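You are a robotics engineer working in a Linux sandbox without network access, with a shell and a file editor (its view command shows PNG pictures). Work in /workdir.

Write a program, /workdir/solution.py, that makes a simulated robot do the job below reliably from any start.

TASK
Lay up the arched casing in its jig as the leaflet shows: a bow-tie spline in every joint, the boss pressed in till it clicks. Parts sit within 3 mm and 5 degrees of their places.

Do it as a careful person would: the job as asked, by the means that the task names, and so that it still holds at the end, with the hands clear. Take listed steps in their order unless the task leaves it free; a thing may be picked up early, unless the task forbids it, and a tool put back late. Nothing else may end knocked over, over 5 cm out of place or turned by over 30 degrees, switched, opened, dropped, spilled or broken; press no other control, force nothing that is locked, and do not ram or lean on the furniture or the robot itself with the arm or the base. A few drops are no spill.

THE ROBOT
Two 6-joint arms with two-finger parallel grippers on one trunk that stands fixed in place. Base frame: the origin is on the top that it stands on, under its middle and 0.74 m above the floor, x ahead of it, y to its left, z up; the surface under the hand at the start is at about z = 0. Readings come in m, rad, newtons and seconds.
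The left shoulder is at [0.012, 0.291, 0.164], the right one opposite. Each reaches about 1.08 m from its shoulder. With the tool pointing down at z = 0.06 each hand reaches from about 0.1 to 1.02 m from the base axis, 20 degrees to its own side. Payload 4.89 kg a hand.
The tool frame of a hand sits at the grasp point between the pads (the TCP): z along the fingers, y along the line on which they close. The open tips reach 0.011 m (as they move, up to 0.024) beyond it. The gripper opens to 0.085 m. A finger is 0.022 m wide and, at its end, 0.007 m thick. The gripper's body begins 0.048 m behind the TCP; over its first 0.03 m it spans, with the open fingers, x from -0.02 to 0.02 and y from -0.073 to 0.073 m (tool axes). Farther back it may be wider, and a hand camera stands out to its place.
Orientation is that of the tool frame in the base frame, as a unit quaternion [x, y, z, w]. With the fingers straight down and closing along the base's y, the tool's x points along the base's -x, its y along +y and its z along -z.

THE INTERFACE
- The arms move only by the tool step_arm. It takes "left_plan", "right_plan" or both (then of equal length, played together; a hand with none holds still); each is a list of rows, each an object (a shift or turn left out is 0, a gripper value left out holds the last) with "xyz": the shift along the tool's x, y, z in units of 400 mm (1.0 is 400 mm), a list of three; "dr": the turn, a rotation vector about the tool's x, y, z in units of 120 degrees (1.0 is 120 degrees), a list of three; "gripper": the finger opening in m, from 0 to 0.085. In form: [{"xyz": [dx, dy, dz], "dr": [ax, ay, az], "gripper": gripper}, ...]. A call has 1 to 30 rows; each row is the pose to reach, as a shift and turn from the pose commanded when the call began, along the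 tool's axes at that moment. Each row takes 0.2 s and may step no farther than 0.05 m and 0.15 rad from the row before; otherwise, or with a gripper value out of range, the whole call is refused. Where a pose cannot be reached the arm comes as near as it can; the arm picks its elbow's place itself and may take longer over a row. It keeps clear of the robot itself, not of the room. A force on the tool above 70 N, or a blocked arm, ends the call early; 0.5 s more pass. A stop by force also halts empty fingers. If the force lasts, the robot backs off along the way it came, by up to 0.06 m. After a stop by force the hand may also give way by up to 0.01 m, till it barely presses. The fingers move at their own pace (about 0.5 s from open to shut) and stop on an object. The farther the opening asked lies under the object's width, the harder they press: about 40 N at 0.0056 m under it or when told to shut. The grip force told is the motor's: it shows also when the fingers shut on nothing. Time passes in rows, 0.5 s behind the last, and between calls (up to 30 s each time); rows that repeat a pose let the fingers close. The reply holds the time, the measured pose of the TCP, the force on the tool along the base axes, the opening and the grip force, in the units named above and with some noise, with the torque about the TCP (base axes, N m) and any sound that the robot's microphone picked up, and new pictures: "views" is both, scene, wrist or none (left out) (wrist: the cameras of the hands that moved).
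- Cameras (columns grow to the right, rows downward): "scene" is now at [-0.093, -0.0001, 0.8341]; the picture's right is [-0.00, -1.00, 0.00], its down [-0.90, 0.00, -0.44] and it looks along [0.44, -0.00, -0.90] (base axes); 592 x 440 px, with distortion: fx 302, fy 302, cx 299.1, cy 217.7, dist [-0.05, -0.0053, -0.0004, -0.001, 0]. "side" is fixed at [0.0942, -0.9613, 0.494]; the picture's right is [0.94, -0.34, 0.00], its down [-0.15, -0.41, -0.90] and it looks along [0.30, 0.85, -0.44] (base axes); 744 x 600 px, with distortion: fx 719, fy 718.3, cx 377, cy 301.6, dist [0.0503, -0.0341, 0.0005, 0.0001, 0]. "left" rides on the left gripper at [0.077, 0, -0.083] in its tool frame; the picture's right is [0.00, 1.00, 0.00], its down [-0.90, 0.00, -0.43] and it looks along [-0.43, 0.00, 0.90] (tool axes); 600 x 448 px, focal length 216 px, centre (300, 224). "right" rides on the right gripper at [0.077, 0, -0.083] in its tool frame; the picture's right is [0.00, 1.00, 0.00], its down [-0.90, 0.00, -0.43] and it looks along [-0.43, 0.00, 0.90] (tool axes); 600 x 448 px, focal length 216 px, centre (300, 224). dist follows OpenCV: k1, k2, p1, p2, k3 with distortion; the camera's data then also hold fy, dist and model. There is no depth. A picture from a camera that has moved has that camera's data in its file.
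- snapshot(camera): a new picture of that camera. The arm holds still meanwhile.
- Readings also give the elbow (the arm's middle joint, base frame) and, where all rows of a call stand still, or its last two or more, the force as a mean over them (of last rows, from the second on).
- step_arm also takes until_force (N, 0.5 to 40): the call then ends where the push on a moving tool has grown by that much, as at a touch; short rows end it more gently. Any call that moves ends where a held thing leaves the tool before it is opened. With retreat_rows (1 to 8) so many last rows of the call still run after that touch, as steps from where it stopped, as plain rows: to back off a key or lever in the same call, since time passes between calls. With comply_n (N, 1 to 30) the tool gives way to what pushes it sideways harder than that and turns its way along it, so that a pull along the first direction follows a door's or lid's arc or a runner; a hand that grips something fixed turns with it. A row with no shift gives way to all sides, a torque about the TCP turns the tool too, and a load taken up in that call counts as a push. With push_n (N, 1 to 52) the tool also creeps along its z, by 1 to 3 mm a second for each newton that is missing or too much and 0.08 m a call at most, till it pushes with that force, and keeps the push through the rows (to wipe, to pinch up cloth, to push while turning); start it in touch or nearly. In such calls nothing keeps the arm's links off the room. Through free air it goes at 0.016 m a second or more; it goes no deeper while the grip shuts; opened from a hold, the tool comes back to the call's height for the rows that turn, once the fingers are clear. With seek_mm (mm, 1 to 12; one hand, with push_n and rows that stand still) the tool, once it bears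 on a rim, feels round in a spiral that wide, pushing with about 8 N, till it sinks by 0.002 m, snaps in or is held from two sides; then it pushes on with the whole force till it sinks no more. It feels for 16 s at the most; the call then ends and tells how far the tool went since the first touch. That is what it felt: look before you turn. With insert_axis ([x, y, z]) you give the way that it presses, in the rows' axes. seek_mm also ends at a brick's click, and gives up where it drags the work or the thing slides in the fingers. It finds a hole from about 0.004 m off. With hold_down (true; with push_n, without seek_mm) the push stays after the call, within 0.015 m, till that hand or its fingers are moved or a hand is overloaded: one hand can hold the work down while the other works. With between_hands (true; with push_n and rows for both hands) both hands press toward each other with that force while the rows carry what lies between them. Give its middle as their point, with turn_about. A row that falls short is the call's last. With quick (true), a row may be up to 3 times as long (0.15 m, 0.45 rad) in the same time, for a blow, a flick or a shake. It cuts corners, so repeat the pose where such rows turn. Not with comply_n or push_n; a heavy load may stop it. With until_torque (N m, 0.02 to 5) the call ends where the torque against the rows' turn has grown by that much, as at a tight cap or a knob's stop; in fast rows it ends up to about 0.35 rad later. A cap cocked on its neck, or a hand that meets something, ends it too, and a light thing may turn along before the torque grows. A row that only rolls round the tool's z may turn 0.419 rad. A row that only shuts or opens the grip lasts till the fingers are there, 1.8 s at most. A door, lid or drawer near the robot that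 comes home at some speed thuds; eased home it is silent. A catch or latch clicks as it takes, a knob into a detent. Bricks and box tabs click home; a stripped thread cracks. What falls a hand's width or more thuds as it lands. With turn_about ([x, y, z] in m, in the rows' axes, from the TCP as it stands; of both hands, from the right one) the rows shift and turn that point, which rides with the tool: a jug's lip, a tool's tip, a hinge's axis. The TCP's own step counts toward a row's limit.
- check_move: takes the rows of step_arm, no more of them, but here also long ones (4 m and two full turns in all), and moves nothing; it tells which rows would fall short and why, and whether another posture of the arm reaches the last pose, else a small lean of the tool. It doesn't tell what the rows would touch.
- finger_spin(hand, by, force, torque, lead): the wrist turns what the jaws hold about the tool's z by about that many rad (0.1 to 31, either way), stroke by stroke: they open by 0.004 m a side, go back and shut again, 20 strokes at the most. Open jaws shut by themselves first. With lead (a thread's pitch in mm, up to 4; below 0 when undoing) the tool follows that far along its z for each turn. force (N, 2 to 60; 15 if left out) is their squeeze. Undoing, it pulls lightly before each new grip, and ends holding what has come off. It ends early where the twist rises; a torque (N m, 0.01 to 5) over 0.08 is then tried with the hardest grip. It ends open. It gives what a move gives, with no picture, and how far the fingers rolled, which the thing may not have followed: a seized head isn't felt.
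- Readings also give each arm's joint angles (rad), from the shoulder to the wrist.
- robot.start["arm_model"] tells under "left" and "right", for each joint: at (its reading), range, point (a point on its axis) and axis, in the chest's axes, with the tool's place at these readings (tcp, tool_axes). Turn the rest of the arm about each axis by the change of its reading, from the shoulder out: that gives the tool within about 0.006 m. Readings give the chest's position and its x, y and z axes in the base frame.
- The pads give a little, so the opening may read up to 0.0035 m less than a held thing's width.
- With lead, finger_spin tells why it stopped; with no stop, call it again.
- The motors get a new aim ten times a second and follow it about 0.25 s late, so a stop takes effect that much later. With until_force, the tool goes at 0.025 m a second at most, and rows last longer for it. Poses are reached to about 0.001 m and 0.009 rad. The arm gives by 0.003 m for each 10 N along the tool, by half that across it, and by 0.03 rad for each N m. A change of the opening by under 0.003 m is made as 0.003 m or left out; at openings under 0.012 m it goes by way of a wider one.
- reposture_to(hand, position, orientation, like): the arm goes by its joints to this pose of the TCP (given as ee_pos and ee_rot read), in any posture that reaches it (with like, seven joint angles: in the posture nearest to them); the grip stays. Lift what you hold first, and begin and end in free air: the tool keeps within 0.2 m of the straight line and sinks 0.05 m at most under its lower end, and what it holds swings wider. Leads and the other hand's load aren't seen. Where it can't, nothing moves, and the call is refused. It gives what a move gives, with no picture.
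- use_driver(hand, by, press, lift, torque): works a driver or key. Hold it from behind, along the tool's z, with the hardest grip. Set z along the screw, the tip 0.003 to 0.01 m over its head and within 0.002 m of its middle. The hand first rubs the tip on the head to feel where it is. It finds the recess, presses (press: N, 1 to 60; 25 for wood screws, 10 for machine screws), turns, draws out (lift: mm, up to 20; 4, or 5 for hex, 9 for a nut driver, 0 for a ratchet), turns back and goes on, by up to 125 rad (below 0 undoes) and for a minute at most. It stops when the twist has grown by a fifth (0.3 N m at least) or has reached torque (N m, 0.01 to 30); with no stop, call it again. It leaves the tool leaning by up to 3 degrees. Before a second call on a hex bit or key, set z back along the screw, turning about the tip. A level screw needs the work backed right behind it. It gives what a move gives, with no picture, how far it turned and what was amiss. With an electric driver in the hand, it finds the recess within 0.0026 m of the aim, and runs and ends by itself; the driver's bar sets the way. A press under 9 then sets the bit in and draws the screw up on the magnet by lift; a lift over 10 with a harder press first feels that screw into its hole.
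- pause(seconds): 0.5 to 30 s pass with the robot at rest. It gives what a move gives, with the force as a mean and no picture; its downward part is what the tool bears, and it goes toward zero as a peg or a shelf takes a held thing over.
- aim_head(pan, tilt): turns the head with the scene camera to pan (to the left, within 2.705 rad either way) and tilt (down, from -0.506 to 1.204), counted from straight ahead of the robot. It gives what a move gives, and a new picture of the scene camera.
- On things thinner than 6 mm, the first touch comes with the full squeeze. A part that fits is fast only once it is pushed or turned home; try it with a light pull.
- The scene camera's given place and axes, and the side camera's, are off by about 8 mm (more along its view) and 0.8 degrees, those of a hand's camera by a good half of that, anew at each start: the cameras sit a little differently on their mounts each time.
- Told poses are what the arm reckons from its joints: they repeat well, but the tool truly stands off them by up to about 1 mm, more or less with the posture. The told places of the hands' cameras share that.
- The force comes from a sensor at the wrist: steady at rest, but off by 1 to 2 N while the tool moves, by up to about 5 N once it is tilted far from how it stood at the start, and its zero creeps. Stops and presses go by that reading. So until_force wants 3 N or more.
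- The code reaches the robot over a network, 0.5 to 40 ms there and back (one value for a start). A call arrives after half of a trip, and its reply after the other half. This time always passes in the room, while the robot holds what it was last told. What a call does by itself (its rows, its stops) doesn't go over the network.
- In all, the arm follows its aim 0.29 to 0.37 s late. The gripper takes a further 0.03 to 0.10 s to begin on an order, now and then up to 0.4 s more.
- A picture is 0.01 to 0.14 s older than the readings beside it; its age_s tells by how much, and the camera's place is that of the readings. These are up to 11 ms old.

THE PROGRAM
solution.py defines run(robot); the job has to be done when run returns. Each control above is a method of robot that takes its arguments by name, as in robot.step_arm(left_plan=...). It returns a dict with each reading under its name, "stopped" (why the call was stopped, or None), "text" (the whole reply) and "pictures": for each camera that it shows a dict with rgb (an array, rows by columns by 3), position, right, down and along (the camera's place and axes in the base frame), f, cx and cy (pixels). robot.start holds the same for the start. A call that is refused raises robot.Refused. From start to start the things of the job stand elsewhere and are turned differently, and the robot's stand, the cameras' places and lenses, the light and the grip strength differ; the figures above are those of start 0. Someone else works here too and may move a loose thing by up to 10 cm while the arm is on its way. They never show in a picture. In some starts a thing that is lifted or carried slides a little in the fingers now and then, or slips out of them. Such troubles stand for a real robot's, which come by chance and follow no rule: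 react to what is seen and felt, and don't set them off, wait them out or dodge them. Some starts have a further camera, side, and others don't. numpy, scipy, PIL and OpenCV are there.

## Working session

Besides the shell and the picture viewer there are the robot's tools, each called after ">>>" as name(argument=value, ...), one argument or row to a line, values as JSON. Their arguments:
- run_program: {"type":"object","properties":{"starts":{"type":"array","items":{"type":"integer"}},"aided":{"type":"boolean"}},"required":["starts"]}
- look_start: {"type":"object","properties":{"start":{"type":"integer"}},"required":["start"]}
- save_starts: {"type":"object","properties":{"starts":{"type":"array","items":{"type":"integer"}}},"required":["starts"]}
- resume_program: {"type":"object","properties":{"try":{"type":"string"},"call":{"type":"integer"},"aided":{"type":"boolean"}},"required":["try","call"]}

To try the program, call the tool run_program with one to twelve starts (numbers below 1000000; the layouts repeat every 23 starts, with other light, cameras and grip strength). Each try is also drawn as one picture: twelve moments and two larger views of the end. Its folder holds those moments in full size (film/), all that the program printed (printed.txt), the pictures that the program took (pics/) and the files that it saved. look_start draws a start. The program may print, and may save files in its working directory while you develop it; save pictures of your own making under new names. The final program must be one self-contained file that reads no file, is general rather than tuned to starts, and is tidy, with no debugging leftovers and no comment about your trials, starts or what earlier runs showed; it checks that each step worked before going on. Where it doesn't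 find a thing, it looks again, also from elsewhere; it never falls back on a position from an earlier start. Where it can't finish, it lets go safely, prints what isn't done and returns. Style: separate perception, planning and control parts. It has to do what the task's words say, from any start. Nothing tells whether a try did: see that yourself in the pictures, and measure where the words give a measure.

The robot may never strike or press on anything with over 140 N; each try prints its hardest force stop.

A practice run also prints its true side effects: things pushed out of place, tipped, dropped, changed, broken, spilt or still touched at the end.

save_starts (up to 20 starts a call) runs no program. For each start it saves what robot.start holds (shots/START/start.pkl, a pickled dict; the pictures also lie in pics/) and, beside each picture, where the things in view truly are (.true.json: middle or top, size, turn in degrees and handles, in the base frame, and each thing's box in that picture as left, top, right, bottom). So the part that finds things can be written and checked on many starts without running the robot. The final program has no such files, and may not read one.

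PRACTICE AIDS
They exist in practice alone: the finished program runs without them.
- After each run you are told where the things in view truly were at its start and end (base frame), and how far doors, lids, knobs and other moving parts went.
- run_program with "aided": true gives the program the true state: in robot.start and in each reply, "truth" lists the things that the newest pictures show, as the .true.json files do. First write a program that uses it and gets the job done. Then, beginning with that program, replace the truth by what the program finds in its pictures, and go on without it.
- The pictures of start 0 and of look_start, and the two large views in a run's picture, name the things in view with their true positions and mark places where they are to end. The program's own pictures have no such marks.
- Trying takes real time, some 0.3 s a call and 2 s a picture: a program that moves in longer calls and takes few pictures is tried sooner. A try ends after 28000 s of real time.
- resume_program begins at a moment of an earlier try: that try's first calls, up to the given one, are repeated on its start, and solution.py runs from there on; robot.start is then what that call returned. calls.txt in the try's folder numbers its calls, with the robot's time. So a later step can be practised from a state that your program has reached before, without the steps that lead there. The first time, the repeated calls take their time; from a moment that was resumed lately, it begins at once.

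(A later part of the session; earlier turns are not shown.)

>>> run_program(
  starts=[5,6,7,8,9,10,11,12,13,14,15,16],
  aided=true,
)

```text
start 5: the program ran to its end; ended at 362 s after 187 calls; force stops 0; side effects: none; picture: runs/010_start5/film.png
truly, at the start (base frame, m): tapered keystone middle [0.474, -0.372, 0.015], turned 31.0 degrees; reeded impost block middle [0.12, -0.287, 0.011], turned -153.0 degrees; reeded impost block middle [0.211, -0.477, 0.011], turned -1.0 degrees; curved casing segment middle [0.333, 0.236, 0.011], turned -56.0 degrees; curved casing segment middle [0.19, 0.384, 0.011], turned -87.0 degrees; curved casing segment middle [0.561, 0.283, 0.011], turned 22.0 degrees; curved casing segment middle [0.393, 0.46, 0.011], turned -172.0 degrees; bow-tie spline middle [0.316, -0.27, 0.012], turned -50.0 degrees; bow-tie spline middle [0.216, -0.563, 0.012], turned 159.0 degrees; bow-tie spline middle [0.254, -0.282, 0.012], turned -17.0 degrees; bow-tie spline middle [0.357, -0.373, 0.012], turned 170.0 degrees; bow-tie spline middle [0.101, -0.13, 0.012], turned -144.0 degrees; bow-tie spline middle [0.486, -0.276, 0.012], turned 79.0 degrees; round walnut boss middle [0.442, -0.579, 0.01], turned -66.0 degrees; leaflet middle [0.62, -0.027, 0.133], turned -89.0 degrees; glued panel middle [0.4, -0.88, 0.07], turned 0.0 degrees
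truly, at the end (base frame, m): tapered keystone middle [0.422, -0.029, 0.033], turned -90.0 degrees; reeded impost block middle [0.232, -0.184, 0.029], turned -90.0 degrees; reeded impost block middle [0.233, 0.124, 0.029], turned -90.0 degrees; curved casing segment middle [0.308, -0.171, 0.029], turned -160.0 degrees; curved casing segment middle [0.373, 0.325, 0.011], turned -145.0 degrees; curved casing segment middle [0.387, -0.103, 0.029], turned -119.0 degrees; curved casing segment middle [0.309, 0.11, 0.029], turned -20.0 degrees; bow-tie spline middle [0.316, -0.27, 0.012], turned -50.0 degrees; bow-tie spline middle [0.216, -0.563, 0.012], turned 159.0 degrees; bow-tie spline middle [0.254, -0.282, 0.012], turned -17.0 degrees; bow-tie spline middle [0.357, -0.373, 0.012], turned 170.0 degrees; bow-tie spline middle [0.101, -0.13, 0.012], turned -144.0 degrees; bow-tie spline middle [0.486, -0.276, 0.012], turned 79.0 degrees; round walnut boss middle [0.442, -0.579, 0.01], turned -66.0 degrees; leaflet middle [0.62, -0.027, 0.133], turned -89.0 degrees
Not done: the upper left segment would not go in.
187 calls 352 s real 29 s cpu

start 6: the program ran to its end; ended at 687 s after 359 calls; force stops 0; side effects: none; picture: runs/010_start6/film.png
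truly, at the start (base frame, m): tapered keystone middle [0.411, -0.235, 0.015], turned -65.0 degrees; reeded impost block middle [0.409, -0.339, 0.011], turned -80.0 degrees; reeded impost block middle [0.604, -0.297, 0.011], turned 97.0 degrees; curved casing segment middle [0.102, 0.247, 0.011], turned -5.0 degrees; curved casing segment middle [0.211, 0.376, 0.011], turned 63.0 degrees; curved casing segment middle [0.473, 0.347, 0.011], turned 1.0 degrees; curved casing segment middle [0.349, 0.447, 0.011], turned 164.0 degrees; bow-tie spline middle [0.105, 0.009, 0.012], turned 162.0 degrees; bow-tie spline middle [0.184, -0.318, 0.012], turned -95.0 degrees; bow-tie spline middle [0.157, -0.152, 0.012], turned 144.0 degrees; bow-tie spline middle [0.374, -0.474, 0.012], turned -168.0 degrees; bow-tie spline middle [0.27, -0.159, 0.012], turned -1.0 degrees; bow-tie spline middle [0.325, -0.429, 0.012], turned 12.0 degrees; round walnut boss middle [0.536, -0.29, 0.01], turned 153.0 degrees; leaflet middle [0.621, 0.015, 0.133], turned -93.0 degrees
truly, at the end (base frame, m): tapered keystone middle [0.422, 0.07, 0.033], turned -90.0 degrees; reeded impost block middle [0.231, 0.224, 0.029], turned -90.0 degrees; reeded impost block middle [0.231, -0.084, 0.029], turned -90.0 degrees; curved casing segment middle [0.387, -0.004, 0.029], turned -120.0 degrees; curved casing segment middle [0.387, 0.144, 0.029], turned -61.0 degrees; curved casing segment middle [0.307, -0.071, 0.029], turned -160.0 degrees; curved casing segment middle [0.307, 0.211, 0.029], turned -20.0 degrees; bow-tie spline middle [0.408, 0.095, 0.042], turned 9.0 degrees; bow-tie spline middle [0.355, 0.188, 0.042], turned -130.0 degrees; bow-tie spline middle [0.255, -0.085, 0.042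], turned -90.0 degrees; bow-tie spline middle [0.408, 0.045, 0.042], turned 171.0 degrees; bow-tie spline middle [0.255, 0.224, 0.042], turned 90.0 degrees; bow-tie spline middle [0.355, -0.048, 0.042], turned -49.0 degrees; round walnut boss middle [0.445, 0.07, 0.05], turned 42.0 degrees
359 calls 692 s real 58 s cpu

start 7: the program ran to its end; ended at 640 s after 334 calls; force stops 1, the hardest at 70 N; side effects: none; picture: runs/010_start7/film.png
truly, at the start (base frame, m): tapered keystone middle [0.548, -0.241, 0.015], turned -94.0 degrees; reeded impost block middle [0.209, -0.204, 0.011], turned 96.0 degrees; reeded impost block middle [0.254, -0.367, 0.011], turned 88.0 degrees; curved casing segment middle [0.094, 0.238, 0.011], turned 4.0 degrees; curved casing segment middle [0.269, 0.375, 0.011], turned -2.0 degrees; curved casing segment middle [0.531, 0.381, 0.011], turned 168.0 degrees; curved casing segment middle [0.453, 0.509, 0.011], turned -31.0 degrees; bow-tie spline middle [0.106, 0.065, 0.012], turned 133.0 degrees; bow-tie spline middle [0.392, -0.485, 0.012], turned 163.0 degrees; bow-tie spline middle [0.034, -0.282, 0.012], turned 117.0 degrees; bow-tie spline middle [0.088, -0.081, 0.012], turned -35.0 degrees; bow-tie spline middle [0.275, -0.262, 0.012], turned 53.0 degrees; bow-tie spline middle [0.457, -0.293, 0.012], turned -86.0 degrees; round walnut boss middle [0.283, -0.46, 0.01], turned -165.0 degrees; leaflet middle [0.612, 0.094, 0.133], turned -88.0 degrees
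truly, at the end (base frame, m): tapered keystone middle [0.422, 0.069, 0.033], turned -90.0 degrees; reeded impost block middle [0.231, -0.084, 0.029], turned -90.0 degrees; reeded impost block middle [0.232, 0.224, 0.029], turned -90.0 degrees; curved casing segment middle [0.308, 0.211, 0.029], turned -20.0 degrees; curved casing segment middle [0.387, -0.005, 0.029], turned -120.0 degrees; curved casing segment middle [0.307, -0.071, 0.029], turned -160.0 degrees; curved casing segment middle [0.387, 0.144, 0.029], turned -61.0 degrees; bow-tie spline middle [0.256, 0.224, 0.042], turned 90.0 degrees; bow-tie spline middle [0.356, 0.188, 0.042], turned 49.0 degrees; bow-tie spline middle [0.408, 0.094, 0.042], turned 10.0 degrees; bow-tie spline middle [0.255, -0.084, 0.042], turned 89.0 degrees; bow-tie spline middle [0.355, -0.048, 0.042], turned -50.0 degrees; bow-tie spline middle [0.408, 0.045, 0.042], turned 170.0 degrees; round walnut boss middle [0.445, 0.069, 0.05], turned 88.0 degrees
334 calls 607 s real 53 s cpu

start 8: the program ran to its end; ended at 601 s after 317 calls; force stops 1, the hardest at 70 N; side effects: none; picture: runs/010_start8/film.png
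truly, at the start (base frame, m): tapered keystone middle [0.365, -0.347, 0.015], turned -1.0 degrees; reeded impost block middle [0.272, -0.331, 0.011], turned -179.0 degrees; reeded impost block middle [0.473, -0.356, 0.011], turned -97.0 degrees; curved casing segment middle [0.1, 0.293, 0.011], turned 164.0 degrees; curved casing segment middle [0.422, 0.336, 0.011], turned -100.0 degrees; curved casing segment middle [0.533, 0.313, 0.011], turned 97.0 degrees; curved casing segment middle [0.415, 0.49, 0.011], turned -1.0 degrees; bow-tie spline middle [0.201, -0.417, 0.012], turned -129.0 degrees; bow-tie spline middle [0.457, -0.203, 0.012], turned 98.0 degrees; bow-tie spline middle [0.525, -0.285, 0.012], turned 115.0 degrees; bow-tie spline middle [0.129, -0.072, 0.012], turned -92.0 degrees; bow-tie spline middle [0.35, -0.491, 0.012], turned 137.0 degrees; bow-tie spline middle [0.117, -0.213, 0.012], turned 53.0 degrees; round walnut boss middle [0.414, -0.428, 0.01], turned 106.0 degrees; leaflet middle [0.604, 0.005, 0.133], turned -88.0 degrees
truly, at the end (base frame, m): tapered keystone middle [0.422, 0.02, 0.033], turned -90.0 degrees; reeded impost block middle [0.232, 0.174, 0.029], turned -90.0 degrees; reeded impost block middle [0.232, -0.134, 0.029], turned -90.0 degrees; curved casing segment middle [0.387, 0.093, 0.029], turned -61.0 degrees; curved casing segment middle [0.308, -0.121, 0.029], turned -160.0 degrees; curved casing segment middle [0.387, -0.054, 0.029], turned -119.0 degrees; curved casing segment middle [0.308, 0.16, 0.029], turned -20.0 degrees; bow-tie spline middle [0.409, 0.044, 0.042], turned -171.0 degrees; bow-tie spline middle [0.356, -0.098, 0.042], turned -50.0 degrees; bow-tie spline middle [0.408, -0.005,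 0.042], turned -9.0 degrees; bow-tie spline middle [0.256, -0.134, 0.042], turned 90.0 degrees; bow-tie spline middle [0.256, 0.174, 0.042], turned 90.0 degrees; bow-tie spline middle [0.356, 0.137, 0.042], turned 50.0 degrees; round walnut boss middle [0.445, 0.019, 0.05], turned 0.0 degrees
317 calls 615 s real 47 s cpu

start 9: the program ran to its end; ended at 654 s after 340 calls; force stops 0; side effects: none; picture: runs/010_start9/film.png
truly, at the start (base frame, m): tapered keystone middle [0.479, -0.235, 0.015], turned 75.0 degrees; reeded impost block middle [0.003, -0.26, 0.011], turned 164.0 degrees; reeded impost block middle [0.465, -0.372, 0.011], turned 69.0 degrees; curved casing segment middle [0.191, 0.374, 0.011], turned 70.0 degrees; curved casing segment middle [0.259, 0.5, 0.011], turned 173.0 degrees; curved casing segment middle [0.374, 0.333, 0.011], turned -1.0 degrees; curved casing segment middle [0.422, 0.526, 0.011], turned -99.0 degrees; bow-tie spline middle [0.151, 0.033, 0.012], turned 161.0 degrees; bow-tie spline middle [0.182, -0.208, 0.012], turned 148.0 degrees; bow-tie spline middle [0.09, -0.062, 0.012], turned -169.0 degrees; bow-tie spline middle [0.245, -0.292, 0.012], turned -118.0 degrees; bow-tie spline middle [0.104, -0.266, 0.012], turned 128.0 degrees; bow-tie spline middle [0.273, -0.22, 0.012], turned 51.0 degrees; round walnut boss middle [0.345, -0.261, 0.01], turned 95.0 degrees; leaflet middle [0.606, 0.059, 0.133], turned -89.0 degrees
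truly, at the end (base frame, m): tapered keystone middle [0.422, 0.07, 0.033], turned -90.0 degrees; reeded impost block middle [0.231, 0.224, 0.029], turned -90.0 degrees; reeded impost block middle [0.232, -0.083, 0.029], turned -90.0 degrees; curved casing segment middle [0.387, 0.143, 0.029], turned -61.0 degrees; curved casing segment middle [0.308, 0.211, 0.029], turned -20.0 degrees; curved casing segment middle [0.308, -0.071, 0.029], turned -160.0 degrees; curved casing segment middle [0.387, -0.004, 0.029], turned -119.0 degrees; bow-tie spline middle [0.256, -0.084, 0.042], turned -90.0 degrees; bow-tie spline middle [0.408, 0.045, 0.042], turned -9.0 degrees; bow-tie spline middle [0.408, 0.094, 0.042], turned -171.0 degrees; bow-tie spline middle [0.255, 0.224, 0.042], turned -90.0 degrees; bow-tie spline middle [0.356, 0.187, 0.042], turned 50.0 degrees; bow-tie spline middle [0.356, -0.047, 0.042], turned -49.0 degrees; round walnut boss middle [0.445, 0.07, 0.05], turned -20.0 degrees
340 calls 657 s real 53 s cpu

start 10: the program ran to its end; ended at 591 s after 306 calls; force stops 0; side effects: none; picture: runs/010_start10/film.png
truly, at the start (base frame, m): tapered keystone middle [0.017, -0.151, 0.015], turned -64.0 degrees; reeded impost block middle [0.463, -0.252, 0.011], turned -24.0 degrees; reeded impost block middle [0.141, -0.289, 0.011], turned -112.0 degrees; curved casing segment middle [0.259, 0.4, 0.011], turned 15.0 degrees; curved casing segment middle [0.367, 0.571, 0.011], turned 0.0 degrees; curved casing segment middle [0.585, 0.325, 0.011], turned 171.0 degrees; curved casing segment middle [0.51, 0.43, 0.011], turned -13.0 degrees; bow-tie spline middle [0.367, -0.324, 0.012], turned -82.0 degrees; bow-tie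 spline middle [0.376, -0.191, 0.012], turned -61.0 degrees; bow-tie spline middle [0.229, -0.216, 0.012], turned -55.0 degrees; bow-tie spline middle [0.124, -0.117, 0.012], turned -6.0 degrees; bow-tie spline middle [0.245, -0.363, 0.012], turned -159.0 degrees; bow-tie spline middle [0.196, -0.431, 0.012], turned -156.0 degrees; round walnut boss middle [0.271, -0.425, 0.01], turned 39.0 degrees; leaflet middle [0.609, 0.037, 0.133], turned -90.0 degrees
truly, at the end (base frame, m): tapered keystone middle [0.422, 0.07, 0.033], turned -90.0 degrees; reeded impost block middle [0.231, -0.084, 0.029], turned -90.0 degrees; reeded impost block middle [0.232, 0.224, 0.029], turned -90.0 degrees; curved casing segment middle [0.307, 0.211, 0.029], turned -20.0 degrees; curved casing segment middle [0.387, -0.005, 0.029], turned -120.0 degrees; curved casing segment middle [0.387, 0.144, 0.029], turned -60.0 degrees; curved casing segment middle [0.307, -0.071, 0.029], turned -160.0 degrees; bow-tie spline middle [0.256, 0.224, 0.042], turned -90.0 degrees; bow-tie spline middle [0.255, -0.084, 0.042], turned 90.0 degrees; bow-tie spline middle [0.355, -0.048, 0.042], turned 130.0 degrees; bow-tie spline middle [0.408, 0.045, 0.042], turned 170.0 degrees; bow-tie spline middle [0.356, 0.187, 0.042], turned -130.0 degrees; bow-tie spline middle [0.408, 0.094, 0.042], turned -170.0 degrees; round walnut boss middle [0.445, 0.07, 0.05], turned -80.0 degrees
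306 calls 588 s real 48 s cpu

start 11: the program ran to its end; ended at 661 s after 348 calls; force stops 0; side effects: none; picture: runs/010_start11/film.png
truly, at the start (base frame, m): tapered keystone middle [0.434, -0.467, 0.015], turned -150.0 degrees; reeded impost block middle [0.652, -0.363, 0.011], turned -67.0 degrees; reeded impost block middle [0.323, -0.557, 0.011], turned 47.0 degrees; curved casing segment middle [0.149, 0.178, 0.011], turned 66.0 degrees; curved casing segment middle [0.189, 0.362, 0.011], turned -87.0 degrees; curved casing segment middle [0.421, 0.277, 0.011], turned 176.0 degrees; curved casing segment middle [0.454, 0.454, 0.011], turned 47.0 degrees; bow-tie spline middle [0.39, -0.324, 0.012], turned 120.0 degrees; bow-tie spline middle [0.132, -0.008, 0.012], turned 113.0 degrees; bow-tie spline middle [0.524, -0.317, 0.012], turned -130.0 degrees; bow-tie spline middle [0.357, -0.396, 0.012], turned 178.0 degrees; bow-tie spline middle [0.195, -0.501, 0.012], turned -122.0 degrees; bow-tie spline middle [0.27, -0.373, 0.012], turned 80.0 degrees; round walnut boss middle [0.176, -0.37, 0.01], turned -140.0 degrees; leaflet middle [0.615, -0.039, 0.133], turned -84.0 degrees
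truly, at the end (base frame, m): tapered keystone middle [0.422, -0.031, 0.033], turned -90.0 degrees; reeded impost block middle [0.232, -0.184, 0.029], turned -90.0 degrees; reeded impost block middle [0.231, 0.124, 0.029], turned -90.0 degrees; curved casing segment middle [0.387, -0.105, 0.029], turned -120.0 degrees; curved casing segment middle [0.387, 0.044, 0.029], turned -60.0 degrees; curved casing segment middle [0.307, -0.171, 0.029], turned -160.0 degrees; curved casing segment middle [0.307, 0.111, 0.029], turned -20.0 degrees; bow-tie spline middle [0.356, -0.148, 0.042], turned -50.0 degrees; bow-tie spline middle [0.255, 0.124, 0.042], turned 90.0 degrees; bow-tie spline middle [0.408, -0.056, 0.042], turned 171.0 degrees; bow-tie spline middle [0.256, -0.184, 0.042], turned 89.0 degrees; bow-tie spline middle [0.408, -0.005, 0.042], turned -171.0 degrees; bow-tie spline middle [0.355, 0.088, 0.042], turned 50.0 degrees; round walnut boss middle [0.445, -0.031, 0.05], turned 112.0 degrees
348 calls 626 s real 53 s cpu

start 12: the program ran to its end; ended at 635 s after 331 calls; force stops 0; side effects: none; picture: runs/010_start12/film.png
truly, at the start (base frame, m): tapered keystone middle [0.157, -0.262, 0.015], turned 131.0 degrees; reeded impost block middle [0.306, -0.563, 0.011], turned -65.0 degrees; reeded impost block middle [0.53, -0.393, 0.011], turned -84.0 degrees; curved casing segment middle [0.04, 0.169, 0.011], turned -172.0 degrees; curved casing segment middle [0.203, 0.33, 0.011], turned 76.0 degrees; curved casing segment middle [0.405, 0.266, 0.011], turned -31.0 degrees; curved casing segment middle [0.545, 0.37, 0.011], turned 102.0 degrees; bow-tie spline middle [0.273, -0.33, 0.012], turned 13.0 degrees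; bow-tie spline middle [0.43, -0.314, 0.012], turned 135.0 degrees; bow-tie spline middle [0.623, -0.36, 0.012], turned -32.0 degrees; bow-tie spline middle [0.324, -0.405, 0.012], turned 57.0 degrees; bow-tie spline middle [0.259, -0.44, 0.012], turned 173.0 degrees; bow-tie spline middle [0.539, -0.257, 0.012], turned 122.0 degrees; round walnut boss middle [0.354, -0.312, 0.01], turned -62.0 degrees; leaflet middle [0.603, 0.005, 0.133], turned -89.0 degrees
truly, at the end (base frame, m): tapered keystone middle [0.422, -0.031, 0.033], turned -90.0 degrees; reeded impost block middle [0.232, -0.184, 0.029], turned -90.0 degrees; reeded impost block middle [0.232, 0.124, 0.029], turned -90.0 degrees; curved casing segment middle [0.387, -0.104, 0.029], turned -119.0 degrees; curved casing segment middle [0.387, 0.044, 0.029], turned -60.0 degrees; curved casing segment middle [0.308, -0.171, 0.029], turned -160.0 degrees; curved casing segment middle [0.308, 0.111, 0.029], turned -20.0 degrees; bow-tie spline middle [0.256, 0.124, 0.042], turned 90.0 degrees; bow-tie spline middle [0.256, -0.184, 0.042], turned -90.0 degrees; bow-tie spline middle [0.408, -0.055, 0.042], turned 170.0 degrees; bow-tie spline middle [0.356, -0.147, 0.042], turned -49.0 degrees; bow-tie spline middle [0.356, 0.087, 0.042], turned 50.0 degrees; bow-tie spline middle [0.408, -0.006, 0.042], turned 9.0 degrees; round walnut boss middle [0.445, -0.031, 0.05], turned -139.0 degrees
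331 calls 598 s real 49 s cpu

start 13: the program ran to its end; ended at 564 s after 314 calls; force stops 0; side effects: none; picture: runs/010_start13/film.png
truly, at the start (base frame, m): tapered keystone middle [0.348, -0.363, 0.015], turned 145.0 degrees; reeded impost block middle [0.235, -0.442, 0.011], turned 2.0 degrees; reeded impost block middle [0.617, -0.39, 0.011], turned -16.0 degrees; curved casing segment middle [0.276, 0.254, 0.011], turned 32.0 degrees; curved casing segment middle [0.205, 0.371, 0.011], turned -171.0 degrees; curved casing segment middle [0.443, 0.204, 0.011], turned -10.0 degrees; curved casing segment middle [0.452, 0.328, 0.011], turned -9.0 degrees; bow-tie spline middle [0.114, -0.165, 0.012], turned -100.0 degrees; bow-tie spline middle [0.26, -0.506, 0.012], turned -12.0 degrees; bow-tie spline middle [0.177, -0.354, 0.012], turned 76.0 degrees; bow-tie spline middle [0.434, -0.414, 0.012], turned -165.0 degrees; bow-tie spline middle [0.35, -0.576, 0.012], turned 126.0 degrees; bow-tie spline middle [0.233, -0.358, 0.012], turned 85.0 degrees; round walnut boss middle [0.137, -0.564, 0.01], turned 175.0 degrees; glued panel middle [0.4, -0.93, 0.07], turned 0.0 degrees; leaflet middle [0.622, -0.066, 0.133], turned -90.0 degrees
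truly, at the end (base frame, m): tapered keystone middle [0.422, -0.08, 0.033], turned -90.0 degrees; reeded impost block middle [0.231, 0.074, 0.029], turned -90.0 degrees; reeded impost block middle [0.232, -0.234, 0.029], turned -90.0 degrees; curved casing segment middle [0.308, -0.221, 0.029], turned -160.0 degrees; curved casing segment middle [0.387, -0.006, 0.029], turned -60.0 degrees; curved casing segment middle [0.387, -0.154, 0.029], turned -120.0 degrees; curved casing segment middle [0.307, 0.061, 0.029], turned -20.0 degrees; bow-tie spline middle [0.256, -0.235, 0.042], turned 90.0 degrees; bow-tie spline middle [0.255, 0.074, 0.042], turned -91.0 degrees; bow-tie spline middle [0.408, -0.056, 0.042], turned 9.0 degrees; bow-tie spline middle [0.356, -0.197, 0.042], turned 130.0 degrees; bow-tie spline middle [0.408, -0.104, 0.042], turned -10.0 degrees; bow-tie spline middle [0.355, 0.037, 0.042], turned 50.0 degrees; round walnut boss middle [0.446, -0.08, 0.05], turned 70.0 degrees
314 calls 578 s real 44 s cpu

start 14: the program ran to its end; ended at 526 s after 266 calls; force stops 0; side effects: none; picture: runs/010_start14/film.png
truly, at the start (base frame, m): tapered keystone middle [0.103, -0.068, 0.015], turned 68.0 degrees; reeded impost block middle [0.206, -0.351, 0.011], turned 79.0 degrees; reeded impost block middle [0.612, -0.386, 0.011], turned 45.0 degrees; curved casing segment middle [0.518, 0.475, 0.011], turned 149.0 degrees; curved casing segment middle [0.217, 0.42, 0.011], turned -180.0 degrees; curved casing segment middle [0.422, 0.358, 0.011], turned -8.0 degrees; curved casing segment middle [0.243, 0.58, 0.011], turned 18.0 degrees; bow-tie spline middle [0.105, -0.195, 0.012], turned 93.0 degrees; bow-tie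 spline middle [0.255, -0.15, 0.012], turned -90.0 degrees; bow-tie spline middle [0.458, -0.204, 0.012], turned 143.0 degrees; bow-tie spline middle [0.519, -0.158, 0.012], turned 23.0 degrees; bow-tie spline middle [0.284, -0.321, 0.012], turned 102.0 degrees; bow-tie spline middle [0.417, -0.28, 0.012], turned 54.0 degrees; round walnut boss middle [0.372, -0.399, 0.01], turned 136.0 degrees; leaflet middle [0.619, 0.104, 0.133], turned -93.0 degrees
truly, at the end (base frame, m): tapered keystone middle [0.422, 0.071, 0.033], turned -90.0 degrees; reeded impost block middle [0.231, 0.224, 0.029], turned -90.0 degrees; reeded impost block middle [0.232, -0.084, 0.029], turned -90.0 degrees; curved casing segment middle [0.387, -0.003, 0.029], turned -119.0 degrees; curved casing segment middle [0.386, 0.144, 0.029], turned -61.0 degrees; curved casing segment middle [0.308, -0.071, 0.029], turned -160.0 degrees; curved casing segment middle [0.307, 0.211, 0.029], turned -20.0 degrees; bow-tie spline middle [0.105, -0.195, 0.012], turned 93.0 degrees; bow-tie spline middle [0.255, -0.15, 0.012], turned -90.0 degrees; bow-tie spline middle [0.408, 0.047, 0.042], turned -9.0 degrees; bow-tie spline middle [0.255, -0.084, 0.042], turned -90.0 degrees; bow-tie spline middle [0.284, -0.321, 0.012], turned 102.0 degrees; bow-tie spline middle [0.356, -0.048, 0.042], turned -49.0 degrees; round walnut boss middle [0.372, -0.399, 0.01], turned 136.0 degrees; leaflet middle [0.619, 0.104, 0.133], turned -93.0 degrees
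Not done: the bottom left spline would not go in.
266 calls 535 s real 52 s cpu

start 15: the program ran to its end; ended at 1093 s after 439 calls; force stops 0; side effects: none; picture: runs/010_start15/film.png
truly, at the start (base frame, m): tapered keystone middle [0.136, -0.252, 0.015], turned -85.0 degrees; reeded impost block middle [0.539, -0.35, 0.011], turned -70.0 degrees; reeded impost block middle [0.296, -0.266, 0.011], turned -102.0 degrees; curved casing segment middle [0.238, 0.335, 0.011], turned 18.0 degrees; curved casing segment middle [0.35, 0.514, 0.011], turned -146.0 degrees; curved casing segment middle [0.401, 0.297, 0.011], turned -4.0 degrees; curved casing segment middle [0.581, 0.39, 0.011], turned 115.0 degrees; bow-tie spline middle [0.229, -0.498, 0.012], turned -81.0 degrees; bow-tie spline middle [0.371, -0.528, 0.012], turned 93.0 degrees; bow-tie spline middle [0.385, -0.328, 0.012], turned -37.0 degrees; bow-tie spline middle [0.417, -0.209, 0.012], turned -127.0 degrees; bow-tie spline middle [0.31, -0.423, 0.012], turned -21.0 degrees; bow-tie spline middle [0.468, -0.325, 0.012], turned -139.0 degrees; round walnut boss middle [0.428, -0.501, 0.01], turned 88.0 degrees; leaflet middle [0.628, 0.021, 0.133], turned -92.0 degrees
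truly, at the end (base frame, m): tapered keystone middle [0.422, 0.02, 0.033], turned -90.0 degrees; reeded impost block middle [0.231, 0.174, 0.029], turned -90.0 degrees; reeded impost block middle [0.231, -0.134, 0.029], turned -90.0 degrees; curved casing segment middle [0.31, 0.16, 0.029], turned -21.0 degrees; curved casing segment middle [0.384, 0.105, 0.042], turned -68.0 degrees; curved casing segment middle [0.308, -0.121, 0.029], turned -160.0 degrees; curved casing segment middle [0.387, -0.053, 0.029], turned -119.0 degrees; bow-tie spline middle [0.229, -0.498, 0.012], turned -81.0 degrees; bow-tie spline middle [0.371, -0.528, 0.012], turned 93.0 degrees; bow-tie spline middle [0.385, -0.328, 0.012], turned -37.0 degrees; bow-tie spline middle [0.417, -0.209, 0.012], turned -127.0 degrees; bow-tie spline middle [0.31, -0.423, 0.012], turned -21.0 degrees; bow-tie spline middle [0.468, -0.325, 0.012], turned -139.0 degrees; round walnut boss middle [0.428, -0.501, 0.01], turned 88.0 degrees; leaflet middle [0.628, 0.021, 0.133], turned -92.0 degrees
Not done: the upper left segment would not go in.
439 calls 836 s real 75 s cpu

start 16: the program ran to its end; ended at 668 s after 339 calls; force stops 0; side effects: none; picture: runs/010_start16/film.png
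truly, at the start (base frame, m): tapered keystone middle [0.343, -0.471, 0.015], turned 104.0 degrees; reeded impost block middle [0.383, -0.238, 0.011], turned 54.0 degrees; reeded impost block middle [0.621, -0.238, 0.011], turned 70.0 degrees; curved casing segment middle [0.206, 0.374, 0.011], turned 1.0 degrees; curved casing segment middle [0.235, 0.544, 0.011], turned 138.0 degrees; curved casing segment middle [0.482, 0.371, 0.011], turned -130.0 degrees; curved casing segment middle [0.455, 0.524, 0.011], turned -114.0 degrees; bow-tie spline middle [0.248, -0.238, 0.012], turned 37.0 degrees; bow-tie spline middle [0.116, -0.298, 0.012], turned 153.0 degrees; bow-tie spline middle [0.478, -0.301, 0.012], turned 82.0 degrees; bow-tie spline middle [0.125, 0.006, 0.012], turned -154.0 degrees; bow-tie spline middle [0.279, -0.348, 0.012], turned 180.0 degrees; bow-tie spline middle [0.45, -0.42, 0.012], turned 105.0 degrees; round walnut boss middle [0.364, -0.321, 0.01], turned -54.0 degrees; leaflet middle [0.606, 0.057, 0.133], turned -94.0 degrees
truly, at the end (base frame, m): tapered keystone middle [0.422, 0.07, 0.033], turned -90.0 degrees; reeded impost block middle [0.231, -0.084, 0.029], turned -90.0 degrees; reeded impost block middle [0.232, 0.224, 0.029], turned -90.0 degrees; curved casing segment middle [0.307, -0.071, 0.029], turned -160.0 degrees; curved casing segment middle [0.386, 0.144, 0.029], turned -60.0 degrees; curved casing segment middle [0.386, -0.004, 0.029], turned -120.0 degrees; curved casing segment middle [0.307, 0.211, 0.029], turned -20.0 degrees; bow-tie spline middle [0.255, -0.084, 0.042], turned -90.0 degrees; bow-tie spline middle [0.408, 0.095, 0.042], turned 9.0 degrees; bow-tie spline middle [0.408, 0.046, 0.042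], turned -9.0 degrees; bow-tie spline middle [0.255, 0.224, 0.042], turned -90.0 degrees; bow-tie spline middle [0.355, -0.048, 0.042], turned 130.0 degrees; bow-tie spline middle [0.355, 0.188, 0.042], turned 49.0 degrees; round walnut boss middle [0.445, 0.07, 0.05], turned -151.0 degrees
339 calls 641 s real 52 s cpu
```

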